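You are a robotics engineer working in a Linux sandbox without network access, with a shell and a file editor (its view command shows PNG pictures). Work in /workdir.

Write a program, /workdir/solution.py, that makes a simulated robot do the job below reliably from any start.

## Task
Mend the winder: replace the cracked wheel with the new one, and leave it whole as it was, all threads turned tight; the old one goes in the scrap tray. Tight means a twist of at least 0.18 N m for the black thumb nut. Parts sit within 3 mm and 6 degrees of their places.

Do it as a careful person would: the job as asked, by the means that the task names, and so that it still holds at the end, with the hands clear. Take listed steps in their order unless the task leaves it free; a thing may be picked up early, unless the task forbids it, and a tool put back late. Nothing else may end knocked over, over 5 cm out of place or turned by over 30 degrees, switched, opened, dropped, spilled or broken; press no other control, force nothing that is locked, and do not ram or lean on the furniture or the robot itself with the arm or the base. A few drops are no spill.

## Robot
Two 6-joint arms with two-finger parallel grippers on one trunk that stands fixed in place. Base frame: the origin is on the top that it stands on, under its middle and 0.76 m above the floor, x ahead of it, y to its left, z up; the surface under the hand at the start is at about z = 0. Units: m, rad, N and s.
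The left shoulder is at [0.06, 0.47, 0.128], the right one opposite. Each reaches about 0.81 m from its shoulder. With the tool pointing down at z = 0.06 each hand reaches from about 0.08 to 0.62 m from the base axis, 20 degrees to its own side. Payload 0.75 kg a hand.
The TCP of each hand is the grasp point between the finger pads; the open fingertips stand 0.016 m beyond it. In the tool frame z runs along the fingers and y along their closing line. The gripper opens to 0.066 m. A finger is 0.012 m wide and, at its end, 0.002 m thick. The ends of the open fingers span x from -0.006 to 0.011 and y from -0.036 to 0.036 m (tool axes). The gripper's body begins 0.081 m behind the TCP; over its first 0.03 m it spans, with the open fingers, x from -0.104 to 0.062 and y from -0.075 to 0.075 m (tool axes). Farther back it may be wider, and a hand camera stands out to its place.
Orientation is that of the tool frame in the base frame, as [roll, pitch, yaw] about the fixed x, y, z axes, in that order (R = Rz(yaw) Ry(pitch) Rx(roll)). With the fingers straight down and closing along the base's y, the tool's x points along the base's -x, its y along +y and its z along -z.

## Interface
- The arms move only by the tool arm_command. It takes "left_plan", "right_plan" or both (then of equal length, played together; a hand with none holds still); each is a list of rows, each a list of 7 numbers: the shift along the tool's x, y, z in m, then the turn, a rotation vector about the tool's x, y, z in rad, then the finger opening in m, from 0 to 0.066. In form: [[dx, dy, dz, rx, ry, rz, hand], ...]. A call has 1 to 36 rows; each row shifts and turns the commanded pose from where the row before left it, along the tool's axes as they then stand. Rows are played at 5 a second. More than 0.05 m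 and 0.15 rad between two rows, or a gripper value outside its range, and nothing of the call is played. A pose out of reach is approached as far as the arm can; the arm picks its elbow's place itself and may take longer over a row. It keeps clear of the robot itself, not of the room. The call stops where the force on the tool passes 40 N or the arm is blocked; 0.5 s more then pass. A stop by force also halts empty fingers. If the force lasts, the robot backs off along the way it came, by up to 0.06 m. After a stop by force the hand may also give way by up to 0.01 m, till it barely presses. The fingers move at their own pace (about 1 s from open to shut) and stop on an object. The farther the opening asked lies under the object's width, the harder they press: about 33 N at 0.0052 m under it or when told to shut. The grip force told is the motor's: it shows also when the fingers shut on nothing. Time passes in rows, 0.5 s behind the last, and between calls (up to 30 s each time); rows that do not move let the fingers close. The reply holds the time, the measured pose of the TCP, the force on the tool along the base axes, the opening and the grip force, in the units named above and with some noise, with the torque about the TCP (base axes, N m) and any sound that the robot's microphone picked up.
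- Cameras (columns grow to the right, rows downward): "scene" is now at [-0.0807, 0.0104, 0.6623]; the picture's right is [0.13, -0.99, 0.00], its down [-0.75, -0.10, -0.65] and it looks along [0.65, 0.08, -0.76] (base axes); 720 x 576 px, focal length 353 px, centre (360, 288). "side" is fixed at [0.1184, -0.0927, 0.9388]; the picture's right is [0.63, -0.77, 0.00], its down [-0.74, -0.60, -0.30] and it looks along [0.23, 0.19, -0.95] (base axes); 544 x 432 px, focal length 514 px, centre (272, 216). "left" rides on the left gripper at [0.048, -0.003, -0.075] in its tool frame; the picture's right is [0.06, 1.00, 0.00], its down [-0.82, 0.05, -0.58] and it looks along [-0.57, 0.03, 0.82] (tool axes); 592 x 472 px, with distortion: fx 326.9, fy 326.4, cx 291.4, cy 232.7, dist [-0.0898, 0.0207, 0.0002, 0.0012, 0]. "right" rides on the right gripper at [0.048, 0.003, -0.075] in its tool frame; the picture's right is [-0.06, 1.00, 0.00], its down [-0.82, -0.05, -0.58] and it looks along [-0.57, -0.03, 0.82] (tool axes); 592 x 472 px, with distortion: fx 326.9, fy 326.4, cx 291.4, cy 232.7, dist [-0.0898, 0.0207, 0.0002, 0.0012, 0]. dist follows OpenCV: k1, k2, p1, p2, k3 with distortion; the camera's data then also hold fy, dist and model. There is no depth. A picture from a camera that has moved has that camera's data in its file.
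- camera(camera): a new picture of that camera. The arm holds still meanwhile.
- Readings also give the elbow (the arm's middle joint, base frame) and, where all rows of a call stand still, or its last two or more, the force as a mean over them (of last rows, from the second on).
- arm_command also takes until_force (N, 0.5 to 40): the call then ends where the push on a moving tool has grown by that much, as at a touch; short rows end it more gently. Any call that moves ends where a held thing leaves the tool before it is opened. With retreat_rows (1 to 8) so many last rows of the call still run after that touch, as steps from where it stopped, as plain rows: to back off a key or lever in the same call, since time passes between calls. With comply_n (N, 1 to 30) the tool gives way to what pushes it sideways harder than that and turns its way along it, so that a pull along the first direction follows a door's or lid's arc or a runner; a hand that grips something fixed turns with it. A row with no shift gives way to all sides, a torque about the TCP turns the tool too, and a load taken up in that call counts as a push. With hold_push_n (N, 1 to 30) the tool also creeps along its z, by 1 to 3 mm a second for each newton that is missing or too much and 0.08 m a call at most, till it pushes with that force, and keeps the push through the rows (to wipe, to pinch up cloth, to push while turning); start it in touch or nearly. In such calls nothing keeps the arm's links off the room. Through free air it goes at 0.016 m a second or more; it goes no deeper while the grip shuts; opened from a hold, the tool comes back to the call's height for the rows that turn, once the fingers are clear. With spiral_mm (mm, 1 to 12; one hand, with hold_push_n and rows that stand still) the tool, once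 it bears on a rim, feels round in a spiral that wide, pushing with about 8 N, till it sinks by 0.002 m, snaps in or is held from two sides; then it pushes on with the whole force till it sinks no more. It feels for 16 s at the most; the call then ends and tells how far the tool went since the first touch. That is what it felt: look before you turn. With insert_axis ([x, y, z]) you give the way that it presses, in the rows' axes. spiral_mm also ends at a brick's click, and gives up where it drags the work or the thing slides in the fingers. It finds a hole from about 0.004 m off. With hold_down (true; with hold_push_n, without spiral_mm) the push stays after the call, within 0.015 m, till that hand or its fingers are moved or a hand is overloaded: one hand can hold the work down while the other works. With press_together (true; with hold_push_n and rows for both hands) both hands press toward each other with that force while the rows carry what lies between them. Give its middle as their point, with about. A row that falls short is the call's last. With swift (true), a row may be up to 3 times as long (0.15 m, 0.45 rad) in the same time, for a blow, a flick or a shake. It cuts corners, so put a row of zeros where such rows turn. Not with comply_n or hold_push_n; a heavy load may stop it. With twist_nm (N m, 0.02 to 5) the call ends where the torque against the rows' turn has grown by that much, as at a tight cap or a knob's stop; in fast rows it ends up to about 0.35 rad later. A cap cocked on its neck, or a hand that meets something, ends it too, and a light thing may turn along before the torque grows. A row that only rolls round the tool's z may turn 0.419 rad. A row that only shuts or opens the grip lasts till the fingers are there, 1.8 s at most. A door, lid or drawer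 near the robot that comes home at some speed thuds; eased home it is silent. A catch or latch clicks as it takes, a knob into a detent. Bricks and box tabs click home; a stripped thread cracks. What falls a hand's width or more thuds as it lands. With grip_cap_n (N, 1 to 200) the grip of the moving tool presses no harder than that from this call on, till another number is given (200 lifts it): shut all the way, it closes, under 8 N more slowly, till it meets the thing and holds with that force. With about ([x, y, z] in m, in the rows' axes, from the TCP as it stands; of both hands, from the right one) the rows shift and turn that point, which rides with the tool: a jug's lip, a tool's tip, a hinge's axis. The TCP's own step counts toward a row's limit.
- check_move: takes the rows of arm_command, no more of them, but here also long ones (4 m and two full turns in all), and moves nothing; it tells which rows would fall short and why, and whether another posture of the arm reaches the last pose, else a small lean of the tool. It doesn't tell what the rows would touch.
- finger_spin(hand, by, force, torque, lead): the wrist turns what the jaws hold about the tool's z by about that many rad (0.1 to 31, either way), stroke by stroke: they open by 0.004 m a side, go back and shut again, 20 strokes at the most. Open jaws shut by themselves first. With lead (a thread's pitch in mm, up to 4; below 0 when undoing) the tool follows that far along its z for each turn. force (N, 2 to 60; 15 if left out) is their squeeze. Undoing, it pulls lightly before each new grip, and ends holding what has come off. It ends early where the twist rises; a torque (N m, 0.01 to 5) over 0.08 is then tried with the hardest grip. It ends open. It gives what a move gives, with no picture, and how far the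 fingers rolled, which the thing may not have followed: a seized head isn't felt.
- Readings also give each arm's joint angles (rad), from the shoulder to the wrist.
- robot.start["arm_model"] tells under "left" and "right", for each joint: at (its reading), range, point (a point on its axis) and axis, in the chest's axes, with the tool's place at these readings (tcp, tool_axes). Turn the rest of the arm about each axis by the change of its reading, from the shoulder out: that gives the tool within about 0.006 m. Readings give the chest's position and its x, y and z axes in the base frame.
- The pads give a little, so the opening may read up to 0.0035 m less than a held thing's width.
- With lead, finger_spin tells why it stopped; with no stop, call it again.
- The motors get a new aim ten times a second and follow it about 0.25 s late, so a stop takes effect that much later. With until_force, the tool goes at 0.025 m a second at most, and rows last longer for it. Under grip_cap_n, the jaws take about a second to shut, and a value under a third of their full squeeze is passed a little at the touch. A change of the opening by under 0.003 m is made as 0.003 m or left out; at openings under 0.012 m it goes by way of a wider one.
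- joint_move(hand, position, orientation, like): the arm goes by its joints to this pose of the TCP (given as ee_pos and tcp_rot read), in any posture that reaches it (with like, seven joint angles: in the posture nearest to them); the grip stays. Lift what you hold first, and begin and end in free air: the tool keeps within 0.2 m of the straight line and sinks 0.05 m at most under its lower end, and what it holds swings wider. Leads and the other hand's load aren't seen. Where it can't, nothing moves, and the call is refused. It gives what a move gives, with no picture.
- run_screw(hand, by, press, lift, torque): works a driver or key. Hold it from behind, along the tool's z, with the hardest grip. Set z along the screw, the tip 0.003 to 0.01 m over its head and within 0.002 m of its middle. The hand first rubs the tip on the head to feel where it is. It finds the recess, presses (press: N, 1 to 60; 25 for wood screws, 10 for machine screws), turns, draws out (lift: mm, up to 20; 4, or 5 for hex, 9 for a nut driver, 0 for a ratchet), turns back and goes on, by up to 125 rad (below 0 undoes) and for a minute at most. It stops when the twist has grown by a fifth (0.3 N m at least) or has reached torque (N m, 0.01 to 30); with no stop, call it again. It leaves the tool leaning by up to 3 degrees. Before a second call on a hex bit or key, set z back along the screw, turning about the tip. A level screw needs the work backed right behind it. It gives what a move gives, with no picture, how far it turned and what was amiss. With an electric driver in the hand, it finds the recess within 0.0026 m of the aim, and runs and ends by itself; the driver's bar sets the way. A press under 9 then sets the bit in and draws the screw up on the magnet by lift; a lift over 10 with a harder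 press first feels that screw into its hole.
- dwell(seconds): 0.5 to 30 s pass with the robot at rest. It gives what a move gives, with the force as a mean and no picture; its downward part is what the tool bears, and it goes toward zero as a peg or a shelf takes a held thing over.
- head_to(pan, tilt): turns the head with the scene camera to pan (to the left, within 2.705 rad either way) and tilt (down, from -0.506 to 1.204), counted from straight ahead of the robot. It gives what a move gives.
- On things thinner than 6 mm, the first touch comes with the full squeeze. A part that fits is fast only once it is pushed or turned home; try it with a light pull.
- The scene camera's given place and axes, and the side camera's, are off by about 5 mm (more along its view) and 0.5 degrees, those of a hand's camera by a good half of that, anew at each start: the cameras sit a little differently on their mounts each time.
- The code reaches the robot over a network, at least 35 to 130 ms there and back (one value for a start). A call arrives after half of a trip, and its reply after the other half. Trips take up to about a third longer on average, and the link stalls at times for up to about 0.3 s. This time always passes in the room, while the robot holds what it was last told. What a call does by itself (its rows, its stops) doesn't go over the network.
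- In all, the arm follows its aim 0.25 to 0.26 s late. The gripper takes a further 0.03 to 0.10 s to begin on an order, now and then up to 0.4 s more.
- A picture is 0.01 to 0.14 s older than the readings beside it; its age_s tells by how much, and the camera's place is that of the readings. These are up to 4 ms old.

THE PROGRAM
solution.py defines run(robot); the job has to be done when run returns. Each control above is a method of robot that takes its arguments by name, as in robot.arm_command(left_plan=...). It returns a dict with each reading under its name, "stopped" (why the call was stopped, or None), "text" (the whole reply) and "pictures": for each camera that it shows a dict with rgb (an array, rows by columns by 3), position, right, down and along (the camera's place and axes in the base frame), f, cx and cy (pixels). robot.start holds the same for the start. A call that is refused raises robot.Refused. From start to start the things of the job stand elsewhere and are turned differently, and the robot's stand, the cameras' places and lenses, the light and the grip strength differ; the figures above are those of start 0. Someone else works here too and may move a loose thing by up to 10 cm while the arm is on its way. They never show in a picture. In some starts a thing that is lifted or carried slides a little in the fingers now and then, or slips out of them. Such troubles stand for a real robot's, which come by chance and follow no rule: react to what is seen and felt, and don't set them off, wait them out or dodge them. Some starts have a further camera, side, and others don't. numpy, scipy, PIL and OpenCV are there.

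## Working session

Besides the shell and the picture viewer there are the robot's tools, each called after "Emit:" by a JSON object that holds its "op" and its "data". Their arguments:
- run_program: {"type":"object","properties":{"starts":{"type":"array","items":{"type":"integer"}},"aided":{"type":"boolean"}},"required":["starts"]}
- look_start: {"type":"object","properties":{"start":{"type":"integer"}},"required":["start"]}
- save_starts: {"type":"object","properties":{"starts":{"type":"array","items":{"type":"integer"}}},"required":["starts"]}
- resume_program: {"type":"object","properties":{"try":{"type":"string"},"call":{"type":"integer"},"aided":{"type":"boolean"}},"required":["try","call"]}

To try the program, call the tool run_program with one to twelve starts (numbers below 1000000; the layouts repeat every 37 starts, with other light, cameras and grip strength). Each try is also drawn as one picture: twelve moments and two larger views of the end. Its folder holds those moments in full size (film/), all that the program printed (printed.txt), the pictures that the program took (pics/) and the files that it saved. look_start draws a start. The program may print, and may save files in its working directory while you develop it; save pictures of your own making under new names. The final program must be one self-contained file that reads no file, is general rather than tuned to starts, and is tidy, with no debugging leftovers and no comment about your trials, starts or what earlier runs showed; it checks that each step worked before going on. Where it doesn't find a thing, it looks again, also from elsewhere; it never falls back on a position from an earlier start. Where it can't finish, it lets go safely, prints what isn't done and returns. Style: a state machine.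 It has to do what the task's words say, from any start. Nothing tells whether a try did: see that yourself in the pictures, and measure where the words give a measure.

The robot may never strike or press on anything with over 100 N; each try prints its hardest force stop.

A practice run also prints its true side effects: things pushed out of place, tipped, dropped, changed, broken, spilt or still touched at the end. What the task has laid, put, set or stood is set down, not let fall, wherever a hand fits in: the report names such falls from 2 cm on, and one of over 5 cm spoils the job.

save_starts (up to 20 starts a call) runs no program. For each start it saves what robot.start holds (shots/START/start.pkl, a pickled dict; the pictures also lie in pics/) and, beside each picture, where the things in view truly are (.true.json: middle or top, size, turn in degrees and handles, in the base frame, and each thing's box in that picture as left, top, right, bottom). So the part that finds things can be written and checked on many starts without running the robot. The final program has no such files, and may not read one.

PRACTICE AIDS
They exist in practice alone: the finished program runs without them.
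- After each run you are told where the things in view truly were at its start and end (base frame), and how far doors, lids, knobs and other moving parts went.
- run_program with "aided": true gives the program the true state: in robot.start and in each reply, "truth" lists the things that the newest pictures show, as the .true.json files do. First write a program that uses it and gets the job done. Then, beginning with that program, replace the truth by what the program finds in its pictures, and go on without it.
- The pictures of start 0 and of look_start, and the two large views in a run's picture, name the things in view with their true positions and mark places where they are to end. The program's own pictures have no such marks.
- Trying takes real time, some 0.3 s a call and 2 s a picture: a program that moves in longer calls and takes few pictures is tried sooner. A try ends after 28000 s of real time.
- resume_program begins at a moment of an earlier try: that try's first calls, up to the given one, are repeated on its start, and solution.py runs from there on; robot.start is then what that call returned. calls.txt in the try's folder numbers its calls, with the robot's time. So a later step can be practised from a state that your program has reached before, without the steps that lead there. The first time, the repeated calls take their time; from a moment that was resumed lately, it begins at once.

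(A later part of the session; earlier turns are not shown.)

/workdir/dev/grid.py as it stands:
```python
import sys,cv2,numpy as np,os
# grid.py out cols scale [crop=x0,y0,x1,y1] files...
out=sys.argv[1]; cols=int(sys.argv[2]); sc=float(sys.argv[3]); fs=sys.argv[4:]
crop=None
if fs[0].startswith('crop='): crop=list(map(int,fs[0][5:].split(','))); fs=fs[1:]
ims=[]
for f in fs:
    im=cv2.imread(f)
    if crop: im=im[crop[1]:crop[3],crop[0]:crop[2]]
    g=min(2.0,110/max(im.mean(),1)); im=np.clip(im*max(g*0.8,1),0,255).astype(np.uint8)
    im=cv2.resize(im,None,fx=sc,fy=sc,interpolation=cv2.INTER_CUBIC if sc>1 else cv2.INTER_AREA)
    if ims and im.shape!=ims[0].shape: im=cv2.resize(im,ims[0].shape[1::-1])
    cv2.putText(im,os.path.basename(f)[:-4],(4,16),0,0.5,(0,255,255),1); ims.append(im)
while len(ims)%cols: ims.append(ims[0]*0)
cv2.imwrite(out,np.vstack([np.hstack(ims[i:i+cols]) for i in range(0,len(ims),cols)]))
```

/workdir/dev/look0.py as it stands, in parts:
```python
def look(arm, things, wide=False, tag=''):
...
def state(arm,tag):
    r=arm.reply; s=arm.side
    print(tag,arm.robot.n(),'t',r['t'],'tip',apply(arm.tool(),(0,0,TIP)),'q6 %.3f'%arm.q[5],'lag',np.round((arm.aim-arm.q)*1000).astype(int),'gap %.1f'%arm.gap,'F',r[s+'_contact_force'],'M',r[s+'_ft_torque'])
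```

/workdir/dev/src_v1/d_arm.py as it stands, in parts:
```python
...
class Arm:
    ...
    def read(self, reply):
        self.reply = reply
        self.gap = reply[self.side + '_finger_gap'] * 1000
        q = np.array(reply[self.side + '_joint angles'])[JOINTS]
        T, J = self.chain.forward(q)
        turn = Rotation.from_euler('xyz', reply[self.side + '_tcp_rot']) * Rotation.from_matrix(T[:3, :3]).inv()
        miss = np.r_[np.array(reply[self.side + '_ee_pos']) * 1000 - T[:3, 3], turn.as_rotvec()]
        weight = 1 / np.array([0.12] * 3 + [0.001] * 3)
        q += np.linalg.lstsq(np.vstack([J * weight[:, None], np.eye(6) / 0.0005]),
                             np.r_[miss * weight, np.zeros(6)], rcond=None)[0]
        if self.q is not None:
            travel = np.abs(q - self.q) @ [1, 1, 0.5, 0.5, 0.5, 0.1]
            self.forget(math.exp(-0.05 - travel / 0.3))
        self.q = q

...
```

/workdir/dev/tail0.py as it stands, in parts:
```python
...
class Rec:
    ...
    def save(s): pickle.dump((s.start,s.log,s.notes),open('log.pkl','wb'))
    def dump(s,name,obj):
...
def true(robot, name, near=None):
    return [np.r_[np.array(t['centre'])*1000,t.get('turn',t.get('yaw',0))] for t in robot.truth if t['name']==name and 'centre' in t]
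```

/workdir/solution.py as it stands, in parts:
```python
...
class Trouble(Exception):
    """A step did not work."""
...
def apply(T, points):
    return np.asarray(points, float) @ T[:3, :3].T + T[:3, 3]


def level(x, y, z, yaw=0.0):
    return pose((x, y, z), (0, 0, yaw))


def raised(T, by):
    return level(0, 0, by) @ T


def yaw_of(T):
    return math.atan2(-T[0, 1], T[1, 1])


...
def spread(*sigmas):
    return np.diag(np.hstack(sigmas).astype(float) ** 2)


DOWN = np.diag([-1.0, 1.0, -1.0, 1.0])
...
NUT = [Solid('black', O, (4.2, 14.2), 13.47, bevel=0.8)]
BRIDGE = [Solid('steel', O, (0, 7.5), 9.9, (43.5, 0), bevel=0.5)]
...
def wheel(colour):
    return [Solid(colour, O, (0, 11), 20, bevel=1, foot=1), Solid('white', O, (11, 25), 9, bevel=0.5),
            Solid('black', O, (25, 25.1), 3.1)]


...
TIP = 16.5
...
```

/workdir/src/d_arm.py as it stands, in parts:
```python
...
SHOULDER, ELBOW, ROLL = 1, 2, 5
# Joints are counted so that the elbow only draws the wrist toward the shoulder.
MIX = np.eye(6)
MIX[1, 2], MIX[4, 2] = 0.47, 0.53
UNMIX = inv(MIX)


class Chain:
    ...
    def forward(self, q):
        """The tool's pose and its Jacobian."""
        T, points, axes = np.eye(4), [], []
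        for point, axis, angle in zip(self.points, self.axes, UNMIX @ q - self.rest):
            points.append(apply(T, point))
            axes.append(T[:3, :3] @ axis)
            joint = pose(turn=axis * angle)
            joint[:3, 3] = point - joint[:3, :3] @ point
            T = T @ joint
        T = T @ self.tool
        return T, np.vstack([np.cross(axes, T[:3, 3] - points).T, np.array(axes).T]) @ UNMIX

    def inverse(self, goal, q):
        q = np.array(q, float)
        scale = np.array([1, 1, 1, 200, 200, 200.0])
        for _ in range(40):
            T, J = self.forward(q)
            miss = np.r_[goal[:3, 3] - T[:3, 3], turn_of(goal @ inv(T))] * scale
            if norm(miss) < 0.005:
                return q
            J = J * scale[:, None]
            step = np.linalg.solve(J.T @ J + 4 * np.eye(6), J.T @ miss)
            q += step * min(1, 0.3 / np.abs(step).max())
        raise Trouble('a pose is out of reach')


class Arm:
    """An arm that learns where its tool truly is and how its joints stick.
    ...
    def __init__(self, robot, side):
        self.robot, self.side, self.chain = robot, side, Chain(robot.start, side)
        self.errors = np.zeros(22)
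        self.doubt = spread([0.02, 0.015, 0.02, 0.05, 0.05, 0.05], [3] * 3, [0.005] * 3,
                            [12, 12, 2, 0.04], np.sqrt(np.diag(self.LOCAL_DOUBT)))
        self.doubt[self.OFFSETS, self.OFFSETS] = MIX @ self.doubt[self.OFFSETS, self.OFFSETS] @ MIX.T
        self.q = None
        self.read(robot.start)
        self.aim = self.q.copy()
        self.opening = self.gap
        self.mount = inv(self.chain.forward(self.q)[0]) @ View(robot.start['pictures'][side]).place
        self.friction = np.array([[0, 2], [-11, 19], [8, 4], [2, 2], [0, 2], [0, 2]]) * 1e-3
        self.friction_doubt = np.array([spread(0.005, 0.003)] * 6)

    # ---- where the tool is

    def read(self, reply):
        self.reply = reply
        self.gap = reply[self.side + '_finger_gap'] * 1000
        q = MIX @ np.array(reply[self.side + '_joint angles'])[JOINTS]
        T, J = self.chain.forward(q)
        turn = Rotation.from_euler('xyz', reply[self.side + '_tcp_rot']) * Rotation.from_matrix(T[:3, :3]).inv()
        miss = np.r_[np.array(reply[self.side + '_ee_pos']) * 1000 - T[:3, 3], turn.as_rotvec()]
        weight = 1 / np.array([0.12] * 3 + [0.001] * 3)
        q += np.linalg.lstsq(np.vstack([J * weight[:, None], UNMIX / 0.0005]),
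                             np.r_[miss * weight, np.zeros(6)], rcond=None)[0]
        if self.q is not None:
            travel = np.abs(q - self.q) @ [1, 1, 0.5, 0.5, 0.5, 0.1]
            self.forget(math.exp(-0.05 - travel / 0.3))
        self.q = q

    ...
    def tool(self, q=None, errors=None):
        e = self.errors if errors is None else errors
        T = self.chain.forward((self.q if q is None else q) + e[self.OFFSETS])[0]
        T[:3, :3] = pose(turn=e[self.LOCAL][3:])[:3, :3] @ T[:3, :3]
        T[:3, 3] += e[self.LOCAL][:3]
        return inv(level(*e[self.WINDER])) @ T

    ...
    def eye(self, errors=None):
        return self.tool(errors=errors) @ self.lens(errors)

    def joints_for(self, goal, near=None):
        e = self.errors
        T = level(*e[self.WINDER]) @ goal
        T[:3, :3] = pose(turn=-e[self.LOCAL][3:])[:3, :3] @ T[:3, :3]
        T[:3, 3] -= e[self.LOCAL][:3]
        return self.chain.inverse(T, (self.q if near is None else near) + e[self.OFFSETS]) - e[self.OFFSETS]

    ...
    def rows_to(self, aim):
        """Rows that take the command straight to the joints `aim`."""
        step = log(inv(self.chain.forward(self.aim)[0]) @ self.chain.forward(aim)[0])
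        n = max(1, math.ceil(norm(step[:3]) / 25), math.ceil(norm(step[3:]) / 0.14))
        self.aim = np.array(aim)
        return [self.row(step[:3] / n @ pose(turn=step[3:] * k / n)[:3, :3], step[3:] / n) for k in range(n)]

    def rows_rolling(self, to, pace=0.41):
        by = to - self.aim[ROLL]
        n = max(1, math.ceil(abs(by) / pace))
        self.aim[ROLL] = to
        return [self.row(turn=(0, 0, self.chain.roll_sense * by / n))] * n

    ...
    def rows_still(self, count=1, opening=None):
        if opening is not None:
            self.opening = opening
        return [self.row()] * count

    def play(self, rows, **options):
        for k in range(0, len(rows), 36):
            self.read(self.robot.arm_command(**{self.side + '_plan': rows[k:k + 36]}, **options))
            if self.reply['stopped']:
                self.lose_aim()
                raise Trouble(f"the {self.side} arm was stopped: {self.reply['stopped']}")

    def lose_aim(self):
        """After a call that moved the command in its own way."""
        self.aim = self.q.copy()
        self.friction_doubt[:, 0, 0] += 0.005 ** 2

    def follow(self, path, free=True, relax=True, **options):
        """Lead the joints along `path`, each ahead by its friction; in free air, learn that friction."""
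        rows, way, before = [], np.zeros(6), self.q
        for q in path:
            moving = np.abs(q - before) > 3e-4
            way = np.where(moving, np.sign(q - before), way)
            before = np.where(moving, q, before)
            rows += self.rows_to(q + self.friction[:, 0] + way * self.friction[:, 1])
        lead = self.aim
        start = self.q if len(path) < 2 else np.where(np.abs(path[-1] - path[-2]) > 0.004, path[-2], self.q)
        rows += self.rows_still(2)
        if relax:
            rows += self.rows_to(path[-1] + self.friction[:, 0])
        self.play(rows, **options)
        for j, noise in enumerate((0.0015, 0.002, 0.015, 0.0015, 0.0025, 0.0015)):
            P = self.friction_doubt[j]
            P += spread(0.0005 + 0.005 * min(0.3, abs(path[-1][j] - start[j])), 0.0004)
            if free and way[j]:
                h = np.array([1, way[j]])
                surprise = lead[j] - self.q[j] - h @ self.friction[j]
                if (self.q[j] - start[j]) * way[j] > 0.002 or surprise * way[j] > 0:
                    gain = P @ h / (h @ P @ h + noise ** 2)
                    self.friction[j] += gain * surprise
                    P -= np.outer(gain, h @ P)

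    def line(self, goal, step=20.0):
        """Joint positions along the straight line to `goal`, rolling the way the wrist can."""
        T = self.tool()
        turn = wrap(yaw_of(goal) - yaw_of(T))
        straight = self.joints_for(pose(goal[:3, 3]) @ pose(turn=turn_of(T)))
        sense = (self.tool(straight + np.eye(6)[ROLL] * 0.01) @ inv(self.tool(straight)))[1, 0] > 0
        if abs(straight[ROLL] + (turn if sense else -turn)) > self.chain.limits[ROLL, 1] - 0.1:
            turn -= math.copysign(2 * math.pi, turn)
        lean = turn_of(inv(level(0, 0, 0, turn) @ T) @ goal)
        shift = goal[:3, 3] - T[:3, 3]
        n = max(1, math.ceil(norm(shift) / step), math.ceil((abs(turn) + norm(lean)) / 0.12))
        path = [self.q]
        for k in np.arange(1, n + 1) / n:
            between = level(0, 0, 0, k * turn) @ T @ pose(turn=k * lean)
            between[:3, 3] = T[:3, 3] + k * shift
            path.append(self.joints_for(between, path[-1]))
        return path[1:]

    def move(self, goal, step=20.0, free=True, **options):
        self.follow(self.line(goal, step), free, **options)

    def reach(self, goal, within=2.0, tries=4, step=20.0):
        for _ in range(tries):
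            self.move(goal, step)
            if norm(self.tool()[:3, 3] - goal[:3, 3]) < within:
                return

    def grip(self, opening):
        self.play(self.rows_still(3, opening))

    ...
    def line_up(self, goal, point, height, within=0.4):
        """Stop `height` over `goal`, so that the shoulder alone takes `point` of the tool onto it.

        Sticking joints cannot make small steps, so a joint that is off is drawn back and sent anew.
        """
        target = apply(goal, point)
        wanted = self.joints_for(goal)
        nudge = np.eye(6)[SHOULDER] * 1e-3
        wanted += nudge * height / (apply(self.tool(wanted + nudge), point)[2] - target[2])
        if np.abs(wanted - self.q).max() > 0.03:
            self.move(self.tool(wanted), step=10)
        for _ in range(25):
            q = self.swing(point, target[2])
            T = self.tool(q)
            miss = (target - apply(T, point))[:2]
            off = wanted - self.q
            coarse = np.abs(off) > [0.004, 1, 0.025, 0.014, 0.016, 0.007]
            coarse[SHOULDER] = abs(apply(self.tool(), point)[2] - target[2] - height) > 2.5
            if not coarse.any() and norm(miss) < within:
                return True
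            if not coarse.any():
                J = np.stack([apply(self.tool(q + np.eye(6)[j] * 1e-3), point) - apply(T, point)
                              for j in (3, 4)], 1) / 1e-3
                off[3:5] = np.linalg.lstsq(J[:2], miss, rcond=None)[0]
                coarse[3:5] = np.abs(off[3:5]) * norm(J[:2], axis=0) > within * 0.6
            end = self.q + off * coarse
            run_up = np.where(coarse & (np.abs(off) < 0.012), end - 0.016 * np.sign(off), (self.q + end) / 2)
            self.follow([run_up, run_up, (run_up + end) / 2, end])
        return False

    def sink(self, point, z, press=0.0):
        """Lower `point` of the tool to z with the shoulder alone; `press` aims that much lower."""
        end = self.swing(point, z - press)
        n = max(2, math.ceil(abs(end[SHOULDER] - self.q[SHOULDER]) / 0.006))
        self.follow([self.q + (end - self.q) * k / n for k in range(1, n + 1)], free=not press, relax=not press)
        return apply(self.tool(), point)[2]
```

```bash
cd /workdir; python - <<'E'
s=open('src/d_arm.py').read()
s=s.replace('''# Joints are counted so that the elbow only draws the wrist toward the shoulder.
MIX = np.eye(6)
MIX[1, 2], MIX[4, 2] = 0.47, 0.53
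UNMIX = inv(MIX)
''','''# This bend only draws the wrist toward the shoulder. A stretched arm holds it loosely.
BEND = np.array([0, -0.47, 1, 0, -0.53, 0])
''')
s=s.replace("UNMIX @ q - self.rest","q - self.rest").replace(" @ UNMIX\n","\n")
s=s.replace("        self.doubt[self.OFFSETS, self.OFFSETS] = MIX @ self.doubt[self.OFFSETS, self.OFFSETS] @ MIX.T\n","")
s=s.replace("q = MIX @ np.array","q = np.array").replace("UNMIX / 0.0005]","np.eye(6) / 0.0005]")
a=s.index("        self.friction = "); b=s.index("    # ---- where the tool is")
s=s[:a]+'''        self.friction = np.array([[0, -13, 4, 2, -2, 0], [2, 20, 5, 2, 2, 3]]) * 1e-3
        self.friction_doubt = spread([0.005] * 6, [0.003] * 6)

'''+s[b:]
s=s.replace("        self.friction_doubt[:, 0, 0] += 0.005 ** 2\n","        self.friction_doubt += spread([0.005] * 6, [0] * 6)\n")
a=s.index("    def follow("); b=s.index("    def line(")
s=s[:a]+'''    def follow(self, path, free=True, relax=True, **options):
        """Lead the joints along `path`, each ahead by its friction; in free air, learn that friction."""
        sag, drag = self.friction
        rows, way, before, start = [], np.zeros(6), self.q, self.q
        for q in path:
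            now = np.where(np.abs(q - before) > 3e-4, np.sign(q - before), 0)
            start = np.where(now * way < 0, before, start)
            way, before = np.where(now, now, way), np.where(now, q, before)
            rows += self.rows_to(q + sag + way * drag)
        lead = self.aim
        rows += self.rows_still(2)
        self.play(rows + (self.rows_to(path[-1] + sag) if relax else []), **options)
        travel = np.minimum(0.3, np.abs(path[-1] - start))
        self.friction_doubt += spread(0.0005 + 0.005 * travel, [0.0004] * 6)
        if free:
            H = np.c_[np.eye(6), np.diag(way)]
            surprise = lead - self.q - H @ self.friction.ravel()
            slid = (way != 0) & (((self.q - start) * way > 0.002) | (surprise * way > 0))
            noise = spread(np.where(slid, 0.0018, 0.02)) + np.outer(BEND, BEND) * 0.015 ** 2
            gain = self.friction_doubt @ H.T @ inv(H @ self.friction_doubt @ H.T + noise)
            self.friction = self.friction + (gain @ surprise).reshape(2, 6)
            self.friction_doubt -= gain @ H @ self.friction_doubt

'''+s[b:]
s=s.replace('''            off = wanted - self.q
            coarse = np.abs(off) > [0.004, 1, 0.025, 0.014, 0.016, 0.007]
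''','''            off = wanted - self.q
            if abs(off[ELBOW]) < 0.025:
                off -= off[ELBOW] * BEND
            coarse = np.abs(off) > [0.004, 1, 0.001, 0.014, 0.016, 0.007]
''')
open('src/d_arm.py','w').write(s)
E
cat > dev/e8.py <<'E'
tip=(0,0,TIP)
def over(L,goal,things,height=14):
    L.reach(raised(goal,height+4)); look(L,things)
    n=L.robot.n(); ok=L.line_up(goal,tip,height); print('line_up',ok,L.robot.n()-n,L.friction.ravel()*1000); look(L,things)
def unscrew(L,x,things):
    R=L.robot; foot=60; yaw=yaw_of(L.tool())
    sag,drag=L.friction
    for i in range(12):
        want=L.joints_for(level(x,0,foot+4.5+TIP,yaw_of(L.tool()))@DOWN); want[ROLL]=L.q[ROLL]
        L.play(L.rows_to(want+sag)+L.rows_still(1,34)+L.rows_rolling(-2.8)); state(L,'back')
        z0=apply(L.tool(),tip)[2]
        if z0<61.5: raise Trouble('low')
        pull=L.q+sag; pull[ROLL]=L.aim[ROLL]
        if i>3: pull[SHOULDER]-=drag[SHOULDER]+0.012
        L.play(L.rows_still(2,0)+L.rows_to(pull)+L.rows_rolling(2.8)+L.rows_still(2)); state(L,'turn')
        rise=apply(L.tool(),tip)[2]-z0
        foot+=0.89
        if rise>3: return
def lift(L,z):
    T=L.tool(); L.move(level(*T[:2,3],z,yaw_of(T))@DOWN,step=5,free=False); state(L,'lift')
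def put(L,x,y,z,yaw,things,opening=40):
    L.move(level(x,y,L.tool()[2,3],yaw)@DOWN)
    L.move(level(x,y,z+TIP+8,yaw)@DOWN,step=8)
    print('put',L.sink(tip,z,press=5)); L.grip(opening); look(L,things); 
    L.move(raised(L.tool(),30),step=6); look(L,things); L.move(level(x,y,120,yaw)@DOWN); look(L,things)
def run(robot):
    R=Rec(robot)
    try:
        L=Arm(R,'left'); B=Arm(R,'right')
        W=true(R,'bobbin winder')[0]
        for a in (L,B): a.errors[12:14]=W[:2]
        B.move(level(220-W[0],-360-W[1],220)@DOWN)
        things=[(NUT,level(41,0,60)),(NUT,level(-41,0,60)),(BRIDGE,level(0,0,52)),(wheel('brown'),level(0,0,26))]
        L.move(level(-10,10,170)@DOWN); look(L,things,True)
        L.move(level(0,0,135,-1.5)@DOWN); look(L,things,True)
        L.move(level(20,0,125)@DOWN); look(L,things)
        for x,yaw,spot in ((41,0,(90,70)),(-41,-math.pi,(90,110))):
            L.grip(36)
            goal=level(x,0,64.5+TIP,yaw)@DOWN
            L.move(raised(goal,35))
            over(L,goal,things)
            print('sink',L.sink(tip,64.5)); look(L,things)
            R.dump('at_nut',(L,B,things))
            unscrew(L,x,things)
            things=things[1:]
            lift(L,112); look(L,things)
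            L.move(level(x,0,112,yaw)@DOWN); look(L,things)
            R.dump('up',(L,B,things))
            put(L,*spot,9+4.5,0,things); print(true(R,'black thumb nut'))
        R.dump('nuts_off',(L,B,things))
        L.grip(66)
        for p in [(0,0,120,0),(30,0,110,0),(0,0,120,-1.57),(-30,0,110,-3.14)]:
            L.move(level(*p)@DOWN); look(L,things)
        L.grip(30)
        goal=level(0,0,53+TIP,-math.pi)@DOWN
        over(L,goal,things); print('sink',L.sink(tip,53)); look(L,things)
        L.grip(0); state(L,'grip'); look(L,things); things=things[1:]
        lift(L,105); look(L,things); R.dump('bridge_up',(L,B,things))
        put(L,-80,60,9+1,-math.pi/2,things,32); print(true(R,'steel bridge'))
        R.dump('bridge_off',(L,B,things))
    finally: R.save()
E
cat src/[a-d]_*.py dev/tail0.py dev/look0.py dev/e8.py > solution.py
```

```text
(no output)
```

Emit:
{"op": "run_program", "data": {"starts": [0], "aided": true}}

```text
start 0: the program ran to its end; ended at 309 s after 136 calls; force stops 0; side effects: none; picture: runs/010_start0/film.png
truly, at the start (base frame, m): crank wheel middle [0.315, 0.061, 0.047], turned -90.0 degrees; winder spindle middle [0.315, -0.033, 0.046], turned -90.0 degrees; teal bobbin middle [0.315, -0.033, 0.056], turned -90.0 degrees; teal cotton reel middle [0.315, -0.088, 0.046], turned -90.0 degrees; new wheel middle [0.295, -0.185, 0.022], turned -90.0 degrees; steel bridge middle [0.315, 0.0, 0.056], turned -90.0 degrees; black thumb nut middle [0.274, 0.0, 0.067], turned -90.0 degrees; black thumb nut middle [0.356, 0.0, 0.067], turned -90.0 degrees; cracked wheel middle [0.315, 0.0, 0.039], turned -90.0 degrees; scrap tray top [0.32, 0.195, 0.013], turned -90.0 degrees; scrap tray middle [0.32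, 0.195, 0.02], turned -90.0 degrees; bobbin winder middle [0.315, 0.0, 0.042], turned -90.0 degrees; beige work board middle [0.34, 0.0, 0.012], turned -90.0 degrees; leaflet middle [0.63, -0.071, 0.133], turned -103.0 degrees; wrist strap middle [0.276, -0.43, 0.002]; charging cable plug middle [0.325, -0.448, 0.003], turned -54.0 degrees
truly, at the end (base frame, m): crank wheel middle [0.315, 0.061, 0.047], turned -90.0 degrees; winder spindle middle [0.315, -0.033, 0.046], turned -90.0 degrees; teal bobbin middle [0.315, -0.033, 0.056], turned -90.0 degrees; teal cotton reel middle [0.315, -0.088, 0.046], turned -90.0 degrees; new wheel middle [0.295, -0.185, 0.022], turned -90.0 degrees; steel bridge middle [0.233, 0.062, 0.013], turned 0.0 degrees; black thumb nut middle [0.405, 0.11, 0.016], turned -110.0 degrees; black thumb nut middle [0.403, 0.072, 0.016], turned -112.0 degrees; cracked wheel middle [0.315, 0.0, 0.039], turned -90.0 degrees; scrap tray top [0.32, 0.195, 0.013], turned -90.0 degrees; bobbin winder middle [0.315, 0.0, 0.042], turned -90.0 degrees; beige work board middle [0.34, 0.0, 0.012], turned -90.0 degrees; scrap tray middle [0.32, 0.195, 0.02], turned -90.0 degrees; wrist strap middle [0.276, -0.43, 0.002]; charging cable plug middle [0.325, -0.448, 0.003], turned -54.0 degrees; power bank middle [0.361, -0.515, 0.012], turned -101.0 degrees
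 -1.35  76.37] q6 -2.779 lag [ -3  -4   8   7  -3 -21] gap 33.7 F [-0.7, 0.9, 0.7] M [0.01, 0.09, 0.04]
turn 75 t 198.0 tip [-41.36  -1.37  83.22] q6 2.810 lag [ -4 -35   3   6  -5 -10] gap 24.8 F [-0.6, 1.2, -3.9] M [-0.12, -0.13, -0.07]
lift 76 t 199.8 tip [-41.87  -2.05  97.59] q6 2.815 lag [ -2 -16  14   2  -9 -13] gap 24.8 F [-3.9, 8.0, -3.0] M [-0.16, -0.01, 0.0]
 pic 77 share 0.68 150 jump [-0.2  -0.17  0.03] tool [-41.67  -1.79 114.06] tilt [0.25 0.1 ]
 pic 80 share 0.9 367 jump [0.22 0.04 0.07] tool [-41.7   -1.63 113.78] tilt [0.22 0.04]
put 20.633805266862716
 pic 85 share 1.0 10 jump [0.1  0.24 0.01] tool [ 88.08 110.56  37.05] tilt [-0.01  0.35]
 pic 87 share 1.0 30 jump [-0.15  0.22 -0.01] tool [ 87.14 111.29  67.4 ] tilt [-0.32  0.2 ]
 pic 89 share 1.0 54 jump [-0.56  0.28 -0.03] tool [ 89.77 109.73 120.89] tilt [-0.25  0.04]
[array([ 405.,  110.,   16., -110.]), array([ 403.,   72.,   16., -112.])]
 pic 92 share 0.94 359 jump [-0.15 -0.24 -0.03] tool [  0.4   -1.67 120.46] tilt [ 0.26 -0.01]
 pic 94 share 0.96 381 jump [ 0.02 -0.    0.02] tool [ 31.12  -1.24 108.42] tilt [0.1  0.12]
 pic 96 share 0.94 297 jump [-0.2  -0.06 -0.4 ] tool [  2.19  -1.21 118.76] tilt [ 0.24 -0.08]
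 pic 98 share 0.91 358 jump [ 0.05  0.18 -0.14] tool [-29.4   -2.34 109.85] tilt [0.08 0.54]
 pic 103 share 0.94 308 jump [-0.05 -0.17 -0.08] tool [ 0.58 -1.08 88.05] tilt [0.18 0.09]
line_up True 17 [ -3.53 -18.64   8.61   5.09  -0.32 -16.32   2.87  23.39   4.3    1.54   1.38   3.31]
 pic 121 share 0.89 270 jump [-0.06  0.22 -0.1 ] tool [ 0.62 -1.73 83.11] tilt [1.01 0.74]
sink 51.673771116374155
 pic 123 share 0.9 146 jump [0.05 0.05 0.08] tool [-0.22  0.15 68.09] tilt [-0.63 -0.03]
grip 124 t 289.2 tip [-0.69  0.37 52.06] q6 -2.063 lag [ -4 -22  12   5  -8 -16] gap 19.2 F [-2.8, 4.4, -1.1] M [-0.12, -0.13, 0.01]
 pic 125 share 0.93 147 jump [ 0.02  0.1  -0.01] tool [-0.62  0.07 68.57] tilt [-0.68 -0.16]
lift 126 t 292.1 tip [-1.28  1.2  87.08] q6 -2.066 lag [ -4 -19   3   5   0 -15] gap 19.2 F [-2.5, 3.0, -3.0] M [-0.05, 0.04, -0.02]
 pic 127 share 0.94 338 jump [ 0.01 -0.12 -0.  ] tool [ -1.24   1.25 103.59] tilt [-0.24 -0.11]
put 9.469016309570296
 pic 132 share 0.72 126 jump [ 0.37 -0.74 -0.11] tool [-82.13  61.33  26.17] tilt [-0.42  1.19]
 pic 134 share 0.74 163 jump [-0.08  0.23 -0.1 ] tool [-81.66  62.29  57.46] tilt [-0.22  1.05]
 pic 136 share 0.82 234 jump [-0.07  0.32 -0.32] tool [-80.17  60.67 120.91] tilt [ 0.21 -0.23]
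[array([233.,  62.,  13.,   0.])]
```

```bash
cd /workdir; cut -c1-170 runs/010_start0/printed.txt | head -64
```

```text
 pic 3 share 0.8 298 jump [ 2.31 -6.06 -0.74] tool [-12.67   5.52 172.42] tilt [-1.72  0.76]
 pic 5 share 0.92 274 jump [ 0.29 -0.61 -0.15] tool [ -1.49  -0.43 131.84] tilt [0.49 0.22]
 pic 7 share 0.98 371 jump [0.71 0.36 0.53] tool [ 20.19  -0.92 125.03] tilt [-0.21 -0.08]
 pic 11 share 0.93 298 jump [0.57 0.01 0.09] tool [ 40.63   0.33 100.53] tilt [-0.09 -0.  ]
line_up True 9 [ -0.92 -12.53   3.54   3.12  -3.94  -1.03   3.07  21.94   3.72   2.82   2.6    4.18]
 pic 21 share 0.93 286 jump [0.4  0.1  0.07] tool [41.03 -0.56 96.5 ] tilt [-1.31 -0.66]
sink 64.07183228346294
 pic 23 share 0.96 218 jump [0.36 0.06 0.04] tool [40.15 -0.05 80.53] tilt [0.1 0.3]
back 24 t 43.5 tip [41.75 -0.78 65.41] q6 -2.786 lag [ -1 -15  11   3  -7 -14] gap 33.0 F [-3.4, 5.8, -2.2] M [-0.03, -0.07, 0.0]
turn 25 t 48.1 tip [41.74 -1.16 65.97] q6 2.794 lag [ -1 -16  11   3 -10   6] gap 25.9 F [-6.9, 10.5, -0.2] M [-0.08, -0.15, -0.04]
back 26 t 52.2 tip [40.96 -0.19 63.45] q6 -2.793 lag [  0 -19   8   2  -6  -7] gap 33.8 F [-0.6, -0.1, -0.7] M [0.07, 0.06, 0.04]
turn 27 t 56.8 tip [41.49 -0.46 64.24] q6 2.803 lag [ -1 -15  11   5  -8  -3] gap 25.9 F [2.8, -3.9, 2.0] M [0.22, 0.23, -0.08]
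back 28 t 60.7 tip [41.48 -0.79 63.8 ] q6 -2.787 lag [ -1 -21  10   4  -4 -13] gap 33.8 F [5.6, -9.8, 1.2] M [0.2, 0.02, 0.0]
turn 29 t 65.5 tip [41.64 -0.92 64.3 ] q6 2.800 lag [ -1 -11   2   3  -2   0] gap 25.6 F [2.9, -3.9, 2.0] M [0.21, 0.1, -0.04]
back 30 t 69.5 tip [41.19  0.02 64.91] q6 -2.786 lag [ -1 -19   8   4  -6 -14] gap 33.5 F [-4.4, 6.6, -3.6] M [-0.13, -0.11, 0.02]
turn 31 t 74.3 tip [41.48  0.12 65.95] q6 2.796 lag [  0 -16  14   3 -13   4] gap 24.9 F [3.7, -5.9, 3.7] M [0.21, 0.08, -0.05]
back 32 t 78.5 tip [41.91 -1.07 66.25] q6 -2.791 lag [  0 -22  14   2  -6  -9] gap 33.9 F [3.4, -4.7, 0.1] M [0.13, 0.12, 0.01]
turn 33 t 83.0 tip [41.8  -1.18 67.35] q6 2.796 lag [ -1 -46   5   1  -6   4] gap 24.8 F [5.0, -9.1, -1.0] M [0.3, 0.09, -0.07]
back 34 t 87.0 tip [41.52 -0.1  69.12] q6 -2.787 lag [  0 -19  16   4 -14 -13] gap 33.7 F [0.1, -0.5, -0.5] M [-0.03, 0.04, 0.01]
turn 35 t 91.6 tip [41.68 -0.54 70.61] q6 2.800 lag [ -1 -47   9   2  -7   0] gap 24.8 F [8.2, -10.8, -4.6] M [0.05, 0.33, -0.03]
back 36 t 95.6 tip [41.61 -0.37 68.46] q6 -2.786 lag [  0 -18   9   4  -5 -14] gap 33.8 F [6.5, -9.1, 1.4] M [0.19, 0.02, 0.04]
turn 37 t 100.2 tip [42.27 -1.03 73.73] q6 2.798 lag [  1 -45  18  -1 -15   2] gap 24.9 F [6.7, -11.1, 0.5] M [0.28, 0.11, -0.04]
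lift 38 t 102.4 tip [42.47 -1.21 91.98] q6 2.801 lag [  0 -23  12   2  -8  -3] gap 24.9 F [7.8, -10.9, 2.3] M [0.14, 0.1, -0.03]
 pic 39 share 0.87 166 jump [-0.13  0.5   0.18] tool [ 42.03  -1.27 108.3 ] tilt [-0.13 -0.42]
 pic 41 share 0.94 328 jump [ 0.32 -0.   -0.17] tool [ 41.73  -1.48 111.54] tilt [-0.26  0.06]
put 11.959528476778633
 pic 46 share 0.0 0 jump [ 0. -0.  0.] tool [89.22 70.85 27.45] tilt [0.35 0.43]
 pic 48 share 0.8 39 jump [0.94 1.16 0.02] tool [86.67 72.93 57.35] tilt [0.26 0.62]
 pic 50 share 1.0 76 jump [-0.51  0.12 -0.02] tool [ 89.36  70.4  120.66] tilt [0.17 0.18]
[array([274.,   0.,  67., -90.]), array([ 403.,   72.,   16., -112.])]
 pic 56 share 0.93 334 jump [-0.24  0.41 -0.16] tool [-40.73  -0.17  99.45] tilt [0.05 0.28]
line_up True 2 [ -1.86 -14.79   4.42   5.37  -1.62  -7.13   3.17  22.6    3.15   4.61   0.64   5.55]
 pic 59 share 0.92 319 jump [-0.   -0.3  -0.09] tool [-40.56  -0.4   94.22] tilt [1.14 0.84]
sink 65.94553995496301
 pic 61 share 0.9 233 jump [-0.08  0.16  0.11] tool [-41.04   0.75  82.33] tilt [-0.15  0.29]
back 62 t 141.3 tip [-41.64  -0.05  66.2 ] q6 -2.782 lag [ -4 -11   4   6  -4 -18] gap 32.9 F [-1.9, 3.0, -1.3] M [-0.09, -0.12, 0.02]
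turn 63 t 145.9 tip [-40.59   0.31  66.82] q6 2.803 lag [ -1 -14   6   8  -4  -3] gap 25.4 F [0.6, -0.7, 0.0] M [0.19, -0.09, -0.05]
back 64 t 149.9 tip [-40.98  -0.26  67.34] q6 -2.782 lag [ -2 -13   9   6  -6 -18] gap 34.4 F [-0.1, -0.4, -0.2] M [0.03, 0.11, -0.02]
turn 65 t 154.5 tip [-40.47  -0.36  68.25] q6 2.801 lag [ -2 -15   7   8  -4  -1] gap 25.7 F [-0.3, 0.1, -1.3] M [0.12, -0.18, -0.08]
back 66 t 158.5 tip [-40.43  -1.38  68.67] q6 -2.777 lag [ -2 -13  10   6  -2 -23] gap 33.7 F [1.7, -2.3, 0.7] M [0.04, 0.11, 0.02]
turn 67 t 163.1 tip [-40.6   -1.19  69.28] q6 2.801 lag [ -3 -12   3   7  -1  -1] gap 25.9 F [2.3, -7.3, 1.8] M [0.27, -0.15, -0.06]
back 68 t 167.1 tip [-41.33  -0.58  70.28] q6 -2.779 lag [ -2 -11   9   3  -6 -21] gap 33.8 F [-0.7, 0.0, 0.9] M [0.14, 0.03, -0.01]
turn 69 t 171.7 tip [-40.63  -0.48  70.81] q6 2.806 lag [ -2 -15   6   9  -3  -6] gap 25.7 F [-0.5, 3.9, -2.9] M [-0.02, -0.12, -0.05]
back 70 t 175.8 tip [-40.4   -1.62  71.32] q6 -2.786 lag [ -2 -12  11   5  -2 -14] gap 33.7 F [2.0, -3.2, 0.2] M [0.0, 0.05, 0.05]
turn 71 t 180.4 tip [-40.46  -1.55  72.26] q6 2.808 lag [ -3 -44  -2   7   4  -8] gap 25.0 F [2.6, -5.6, -14.2] M [0.0, -0.03, -0.03]
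back 72 t 184.6 tip [-40.95  -0.71  72.92] q6 -2.782 lag [ -3  -6   3   7   1 -18] gap 33.9 F [0.7, 0.5, 0.5] M [0.04, 0.06, 0.05]
turn 73 t 189.2 tip [-40.75  -0.78  74.06] q6 2.806 lag [ -2 -46   3   6   0  -6] gap 24.8 F [2.8, -6.5, -10.8] M [0.11, -0.05, -0.09]
back 74 t 193.4 tip [-40.58  -1.35  76.37] q6 -2.779 lag [ -3  -4   8   7  -3 -21] gap 33.7 F [-0.7, 0.9, 0.7] M [0.01, 0.09, 0.04]
turn 75 t 198.0 tip [-41.36  -1.37  83.22] q6 2.810 lag [ -4 -35   3   6  -5 -10] gap 24.8 F [-0.6, 1.2, -3.9] M [-0.12, -0.13, -0.07]
lift 76 t 199.8 tip [-41.87  -2.05  97.59] q6 2.815 lag [ -2 -16  14   2  -9 -13] gap 24.8 F [-3.9, 8.0, -3.0] M [-0.16, -0.01, 0.0]
 pic 77 share 0.68 150 jump [-0.2  -0.17  0.03] tool [-41.67  -1.79 114.06] tilt [0.25 0.1 ]
 pic 80 share 0.9 367 jump [0.22 0.04 0.07] tool [-41.7   -1.63 113.78] tilt [0.22 0.04]
put 20.633805266862716
 pic 85 share 1.0 10 jump [0.1  0.24 0.01] tool [ 88.08 110.56  37.05] tilt [-0.01  0.35]
 pic 87 share 1.0 30 jump [-0.15  0.22 -0.01] tool [ 87.14 111.29  67.4 ] tilt [-0.32  0.2 ]
 pic 89 share 1.0 54 jump [-0.56  0.28 -0.03] tool [ 89.77 109.73 120.89] tilt [-0.25  0.04]
[array([ 405.,  110.,   16., -110.]), array([ 403.,   72.,   16., -112.])]
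 pic 92 share 0.94 359 jump [-0.15 -0.24 -0.03] tool [  0.4   -1.67 120.46] tilt [ 0.26 -0.01]
 pic 94 share 0.96 381 jump [ 0.02 -0.    0.02] tool [ 31.12  -1.24 108.42] tilt [0.1  0.12]
 pic 96 share 0.94 297 jump [-0.2  -0.06 -0.4 ] tool [  2.19  -1.21 118.76] tilt [ 0.24 -0.08]
 pic 98 share 0.91 358 jump [ 0.05  0.18 -0.14] tool [-29.4   -2.34 109.85] tilt [0.08 0.54]
 pic 103 share 0.94 308 jump [-0.05 -0.17 -0.08] tool [ 0.58 -1.08 88.05] tilt [0.18 0.09]
line_up True 17 [ -3.53 -18.64   8.61   5.09  -0.32 -16.32   2.87  23.39   4.3    1.54   1.38   3.31]
 pic 121 share 0.89 270 jump [-0.06  0.22 -0.1 ] tool [ 0.62 -1.73 83.11] tilt [1.01 0.74]
```

```bash
cd /workdir; ls runs/010_start0/pics/*left.png | tr '\n' ' '; f=$(ls runs/010_start0/pics/*left.png | tail -n +8); python dev/grid.py dev/a.png 4 0.8 $(echo $f | cut -d' ' -f1-16); python dev/grid.py dev/b.png 3 1.0 $(echo $f | cut -d' ' -f17-30)
```

```text
runs/010_start0/pics/000_left.png runs/010_start0/pics/004_left.png runs/010_start0/pics/006_left.png runs/010_start0/pics/009_left.png runs/010_start0/pics/013_left.png runs/010_start0/pics/026_left.png runs/010_start0/pics/029_left.png runs/010_start0/pics/052_left.png runs/010_start0/pics/055_left.png runs/010_start0/pics/061_left.png runs/010_start0/pics/063_left.png runs/010_start0/pics/066_left.png runs/010_start0/pics/073_left.png runs/010_start0/pics/077_left.png runs/010_start0/pics/079_left.png runs/010_start0/pics/101_left.png runs/010_start0/pics/105_left.png runs/010_start0/pics/111_left.png runs/010_start0/pics/113_left.png runs/010_start0/pics/115_left.png runs/010_start0/pics/119_left.png runs/010_start0/pics/121_left.png runs/010_start0/pics/123_left.png runs/010_start0/pics/125_left.png runs/010_start0/pics/131_left.png runs/010_start0/pics/151_left.png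 runs/010_start0/pics/153_left.png runs/010_start0/pics/155_left.png runs/010_start0/pics/158_left.png runs/010_start0/pics/163_left.png runs/010_start0/pics/165_left.png runs/010_start0/pics/168_left.png 
```

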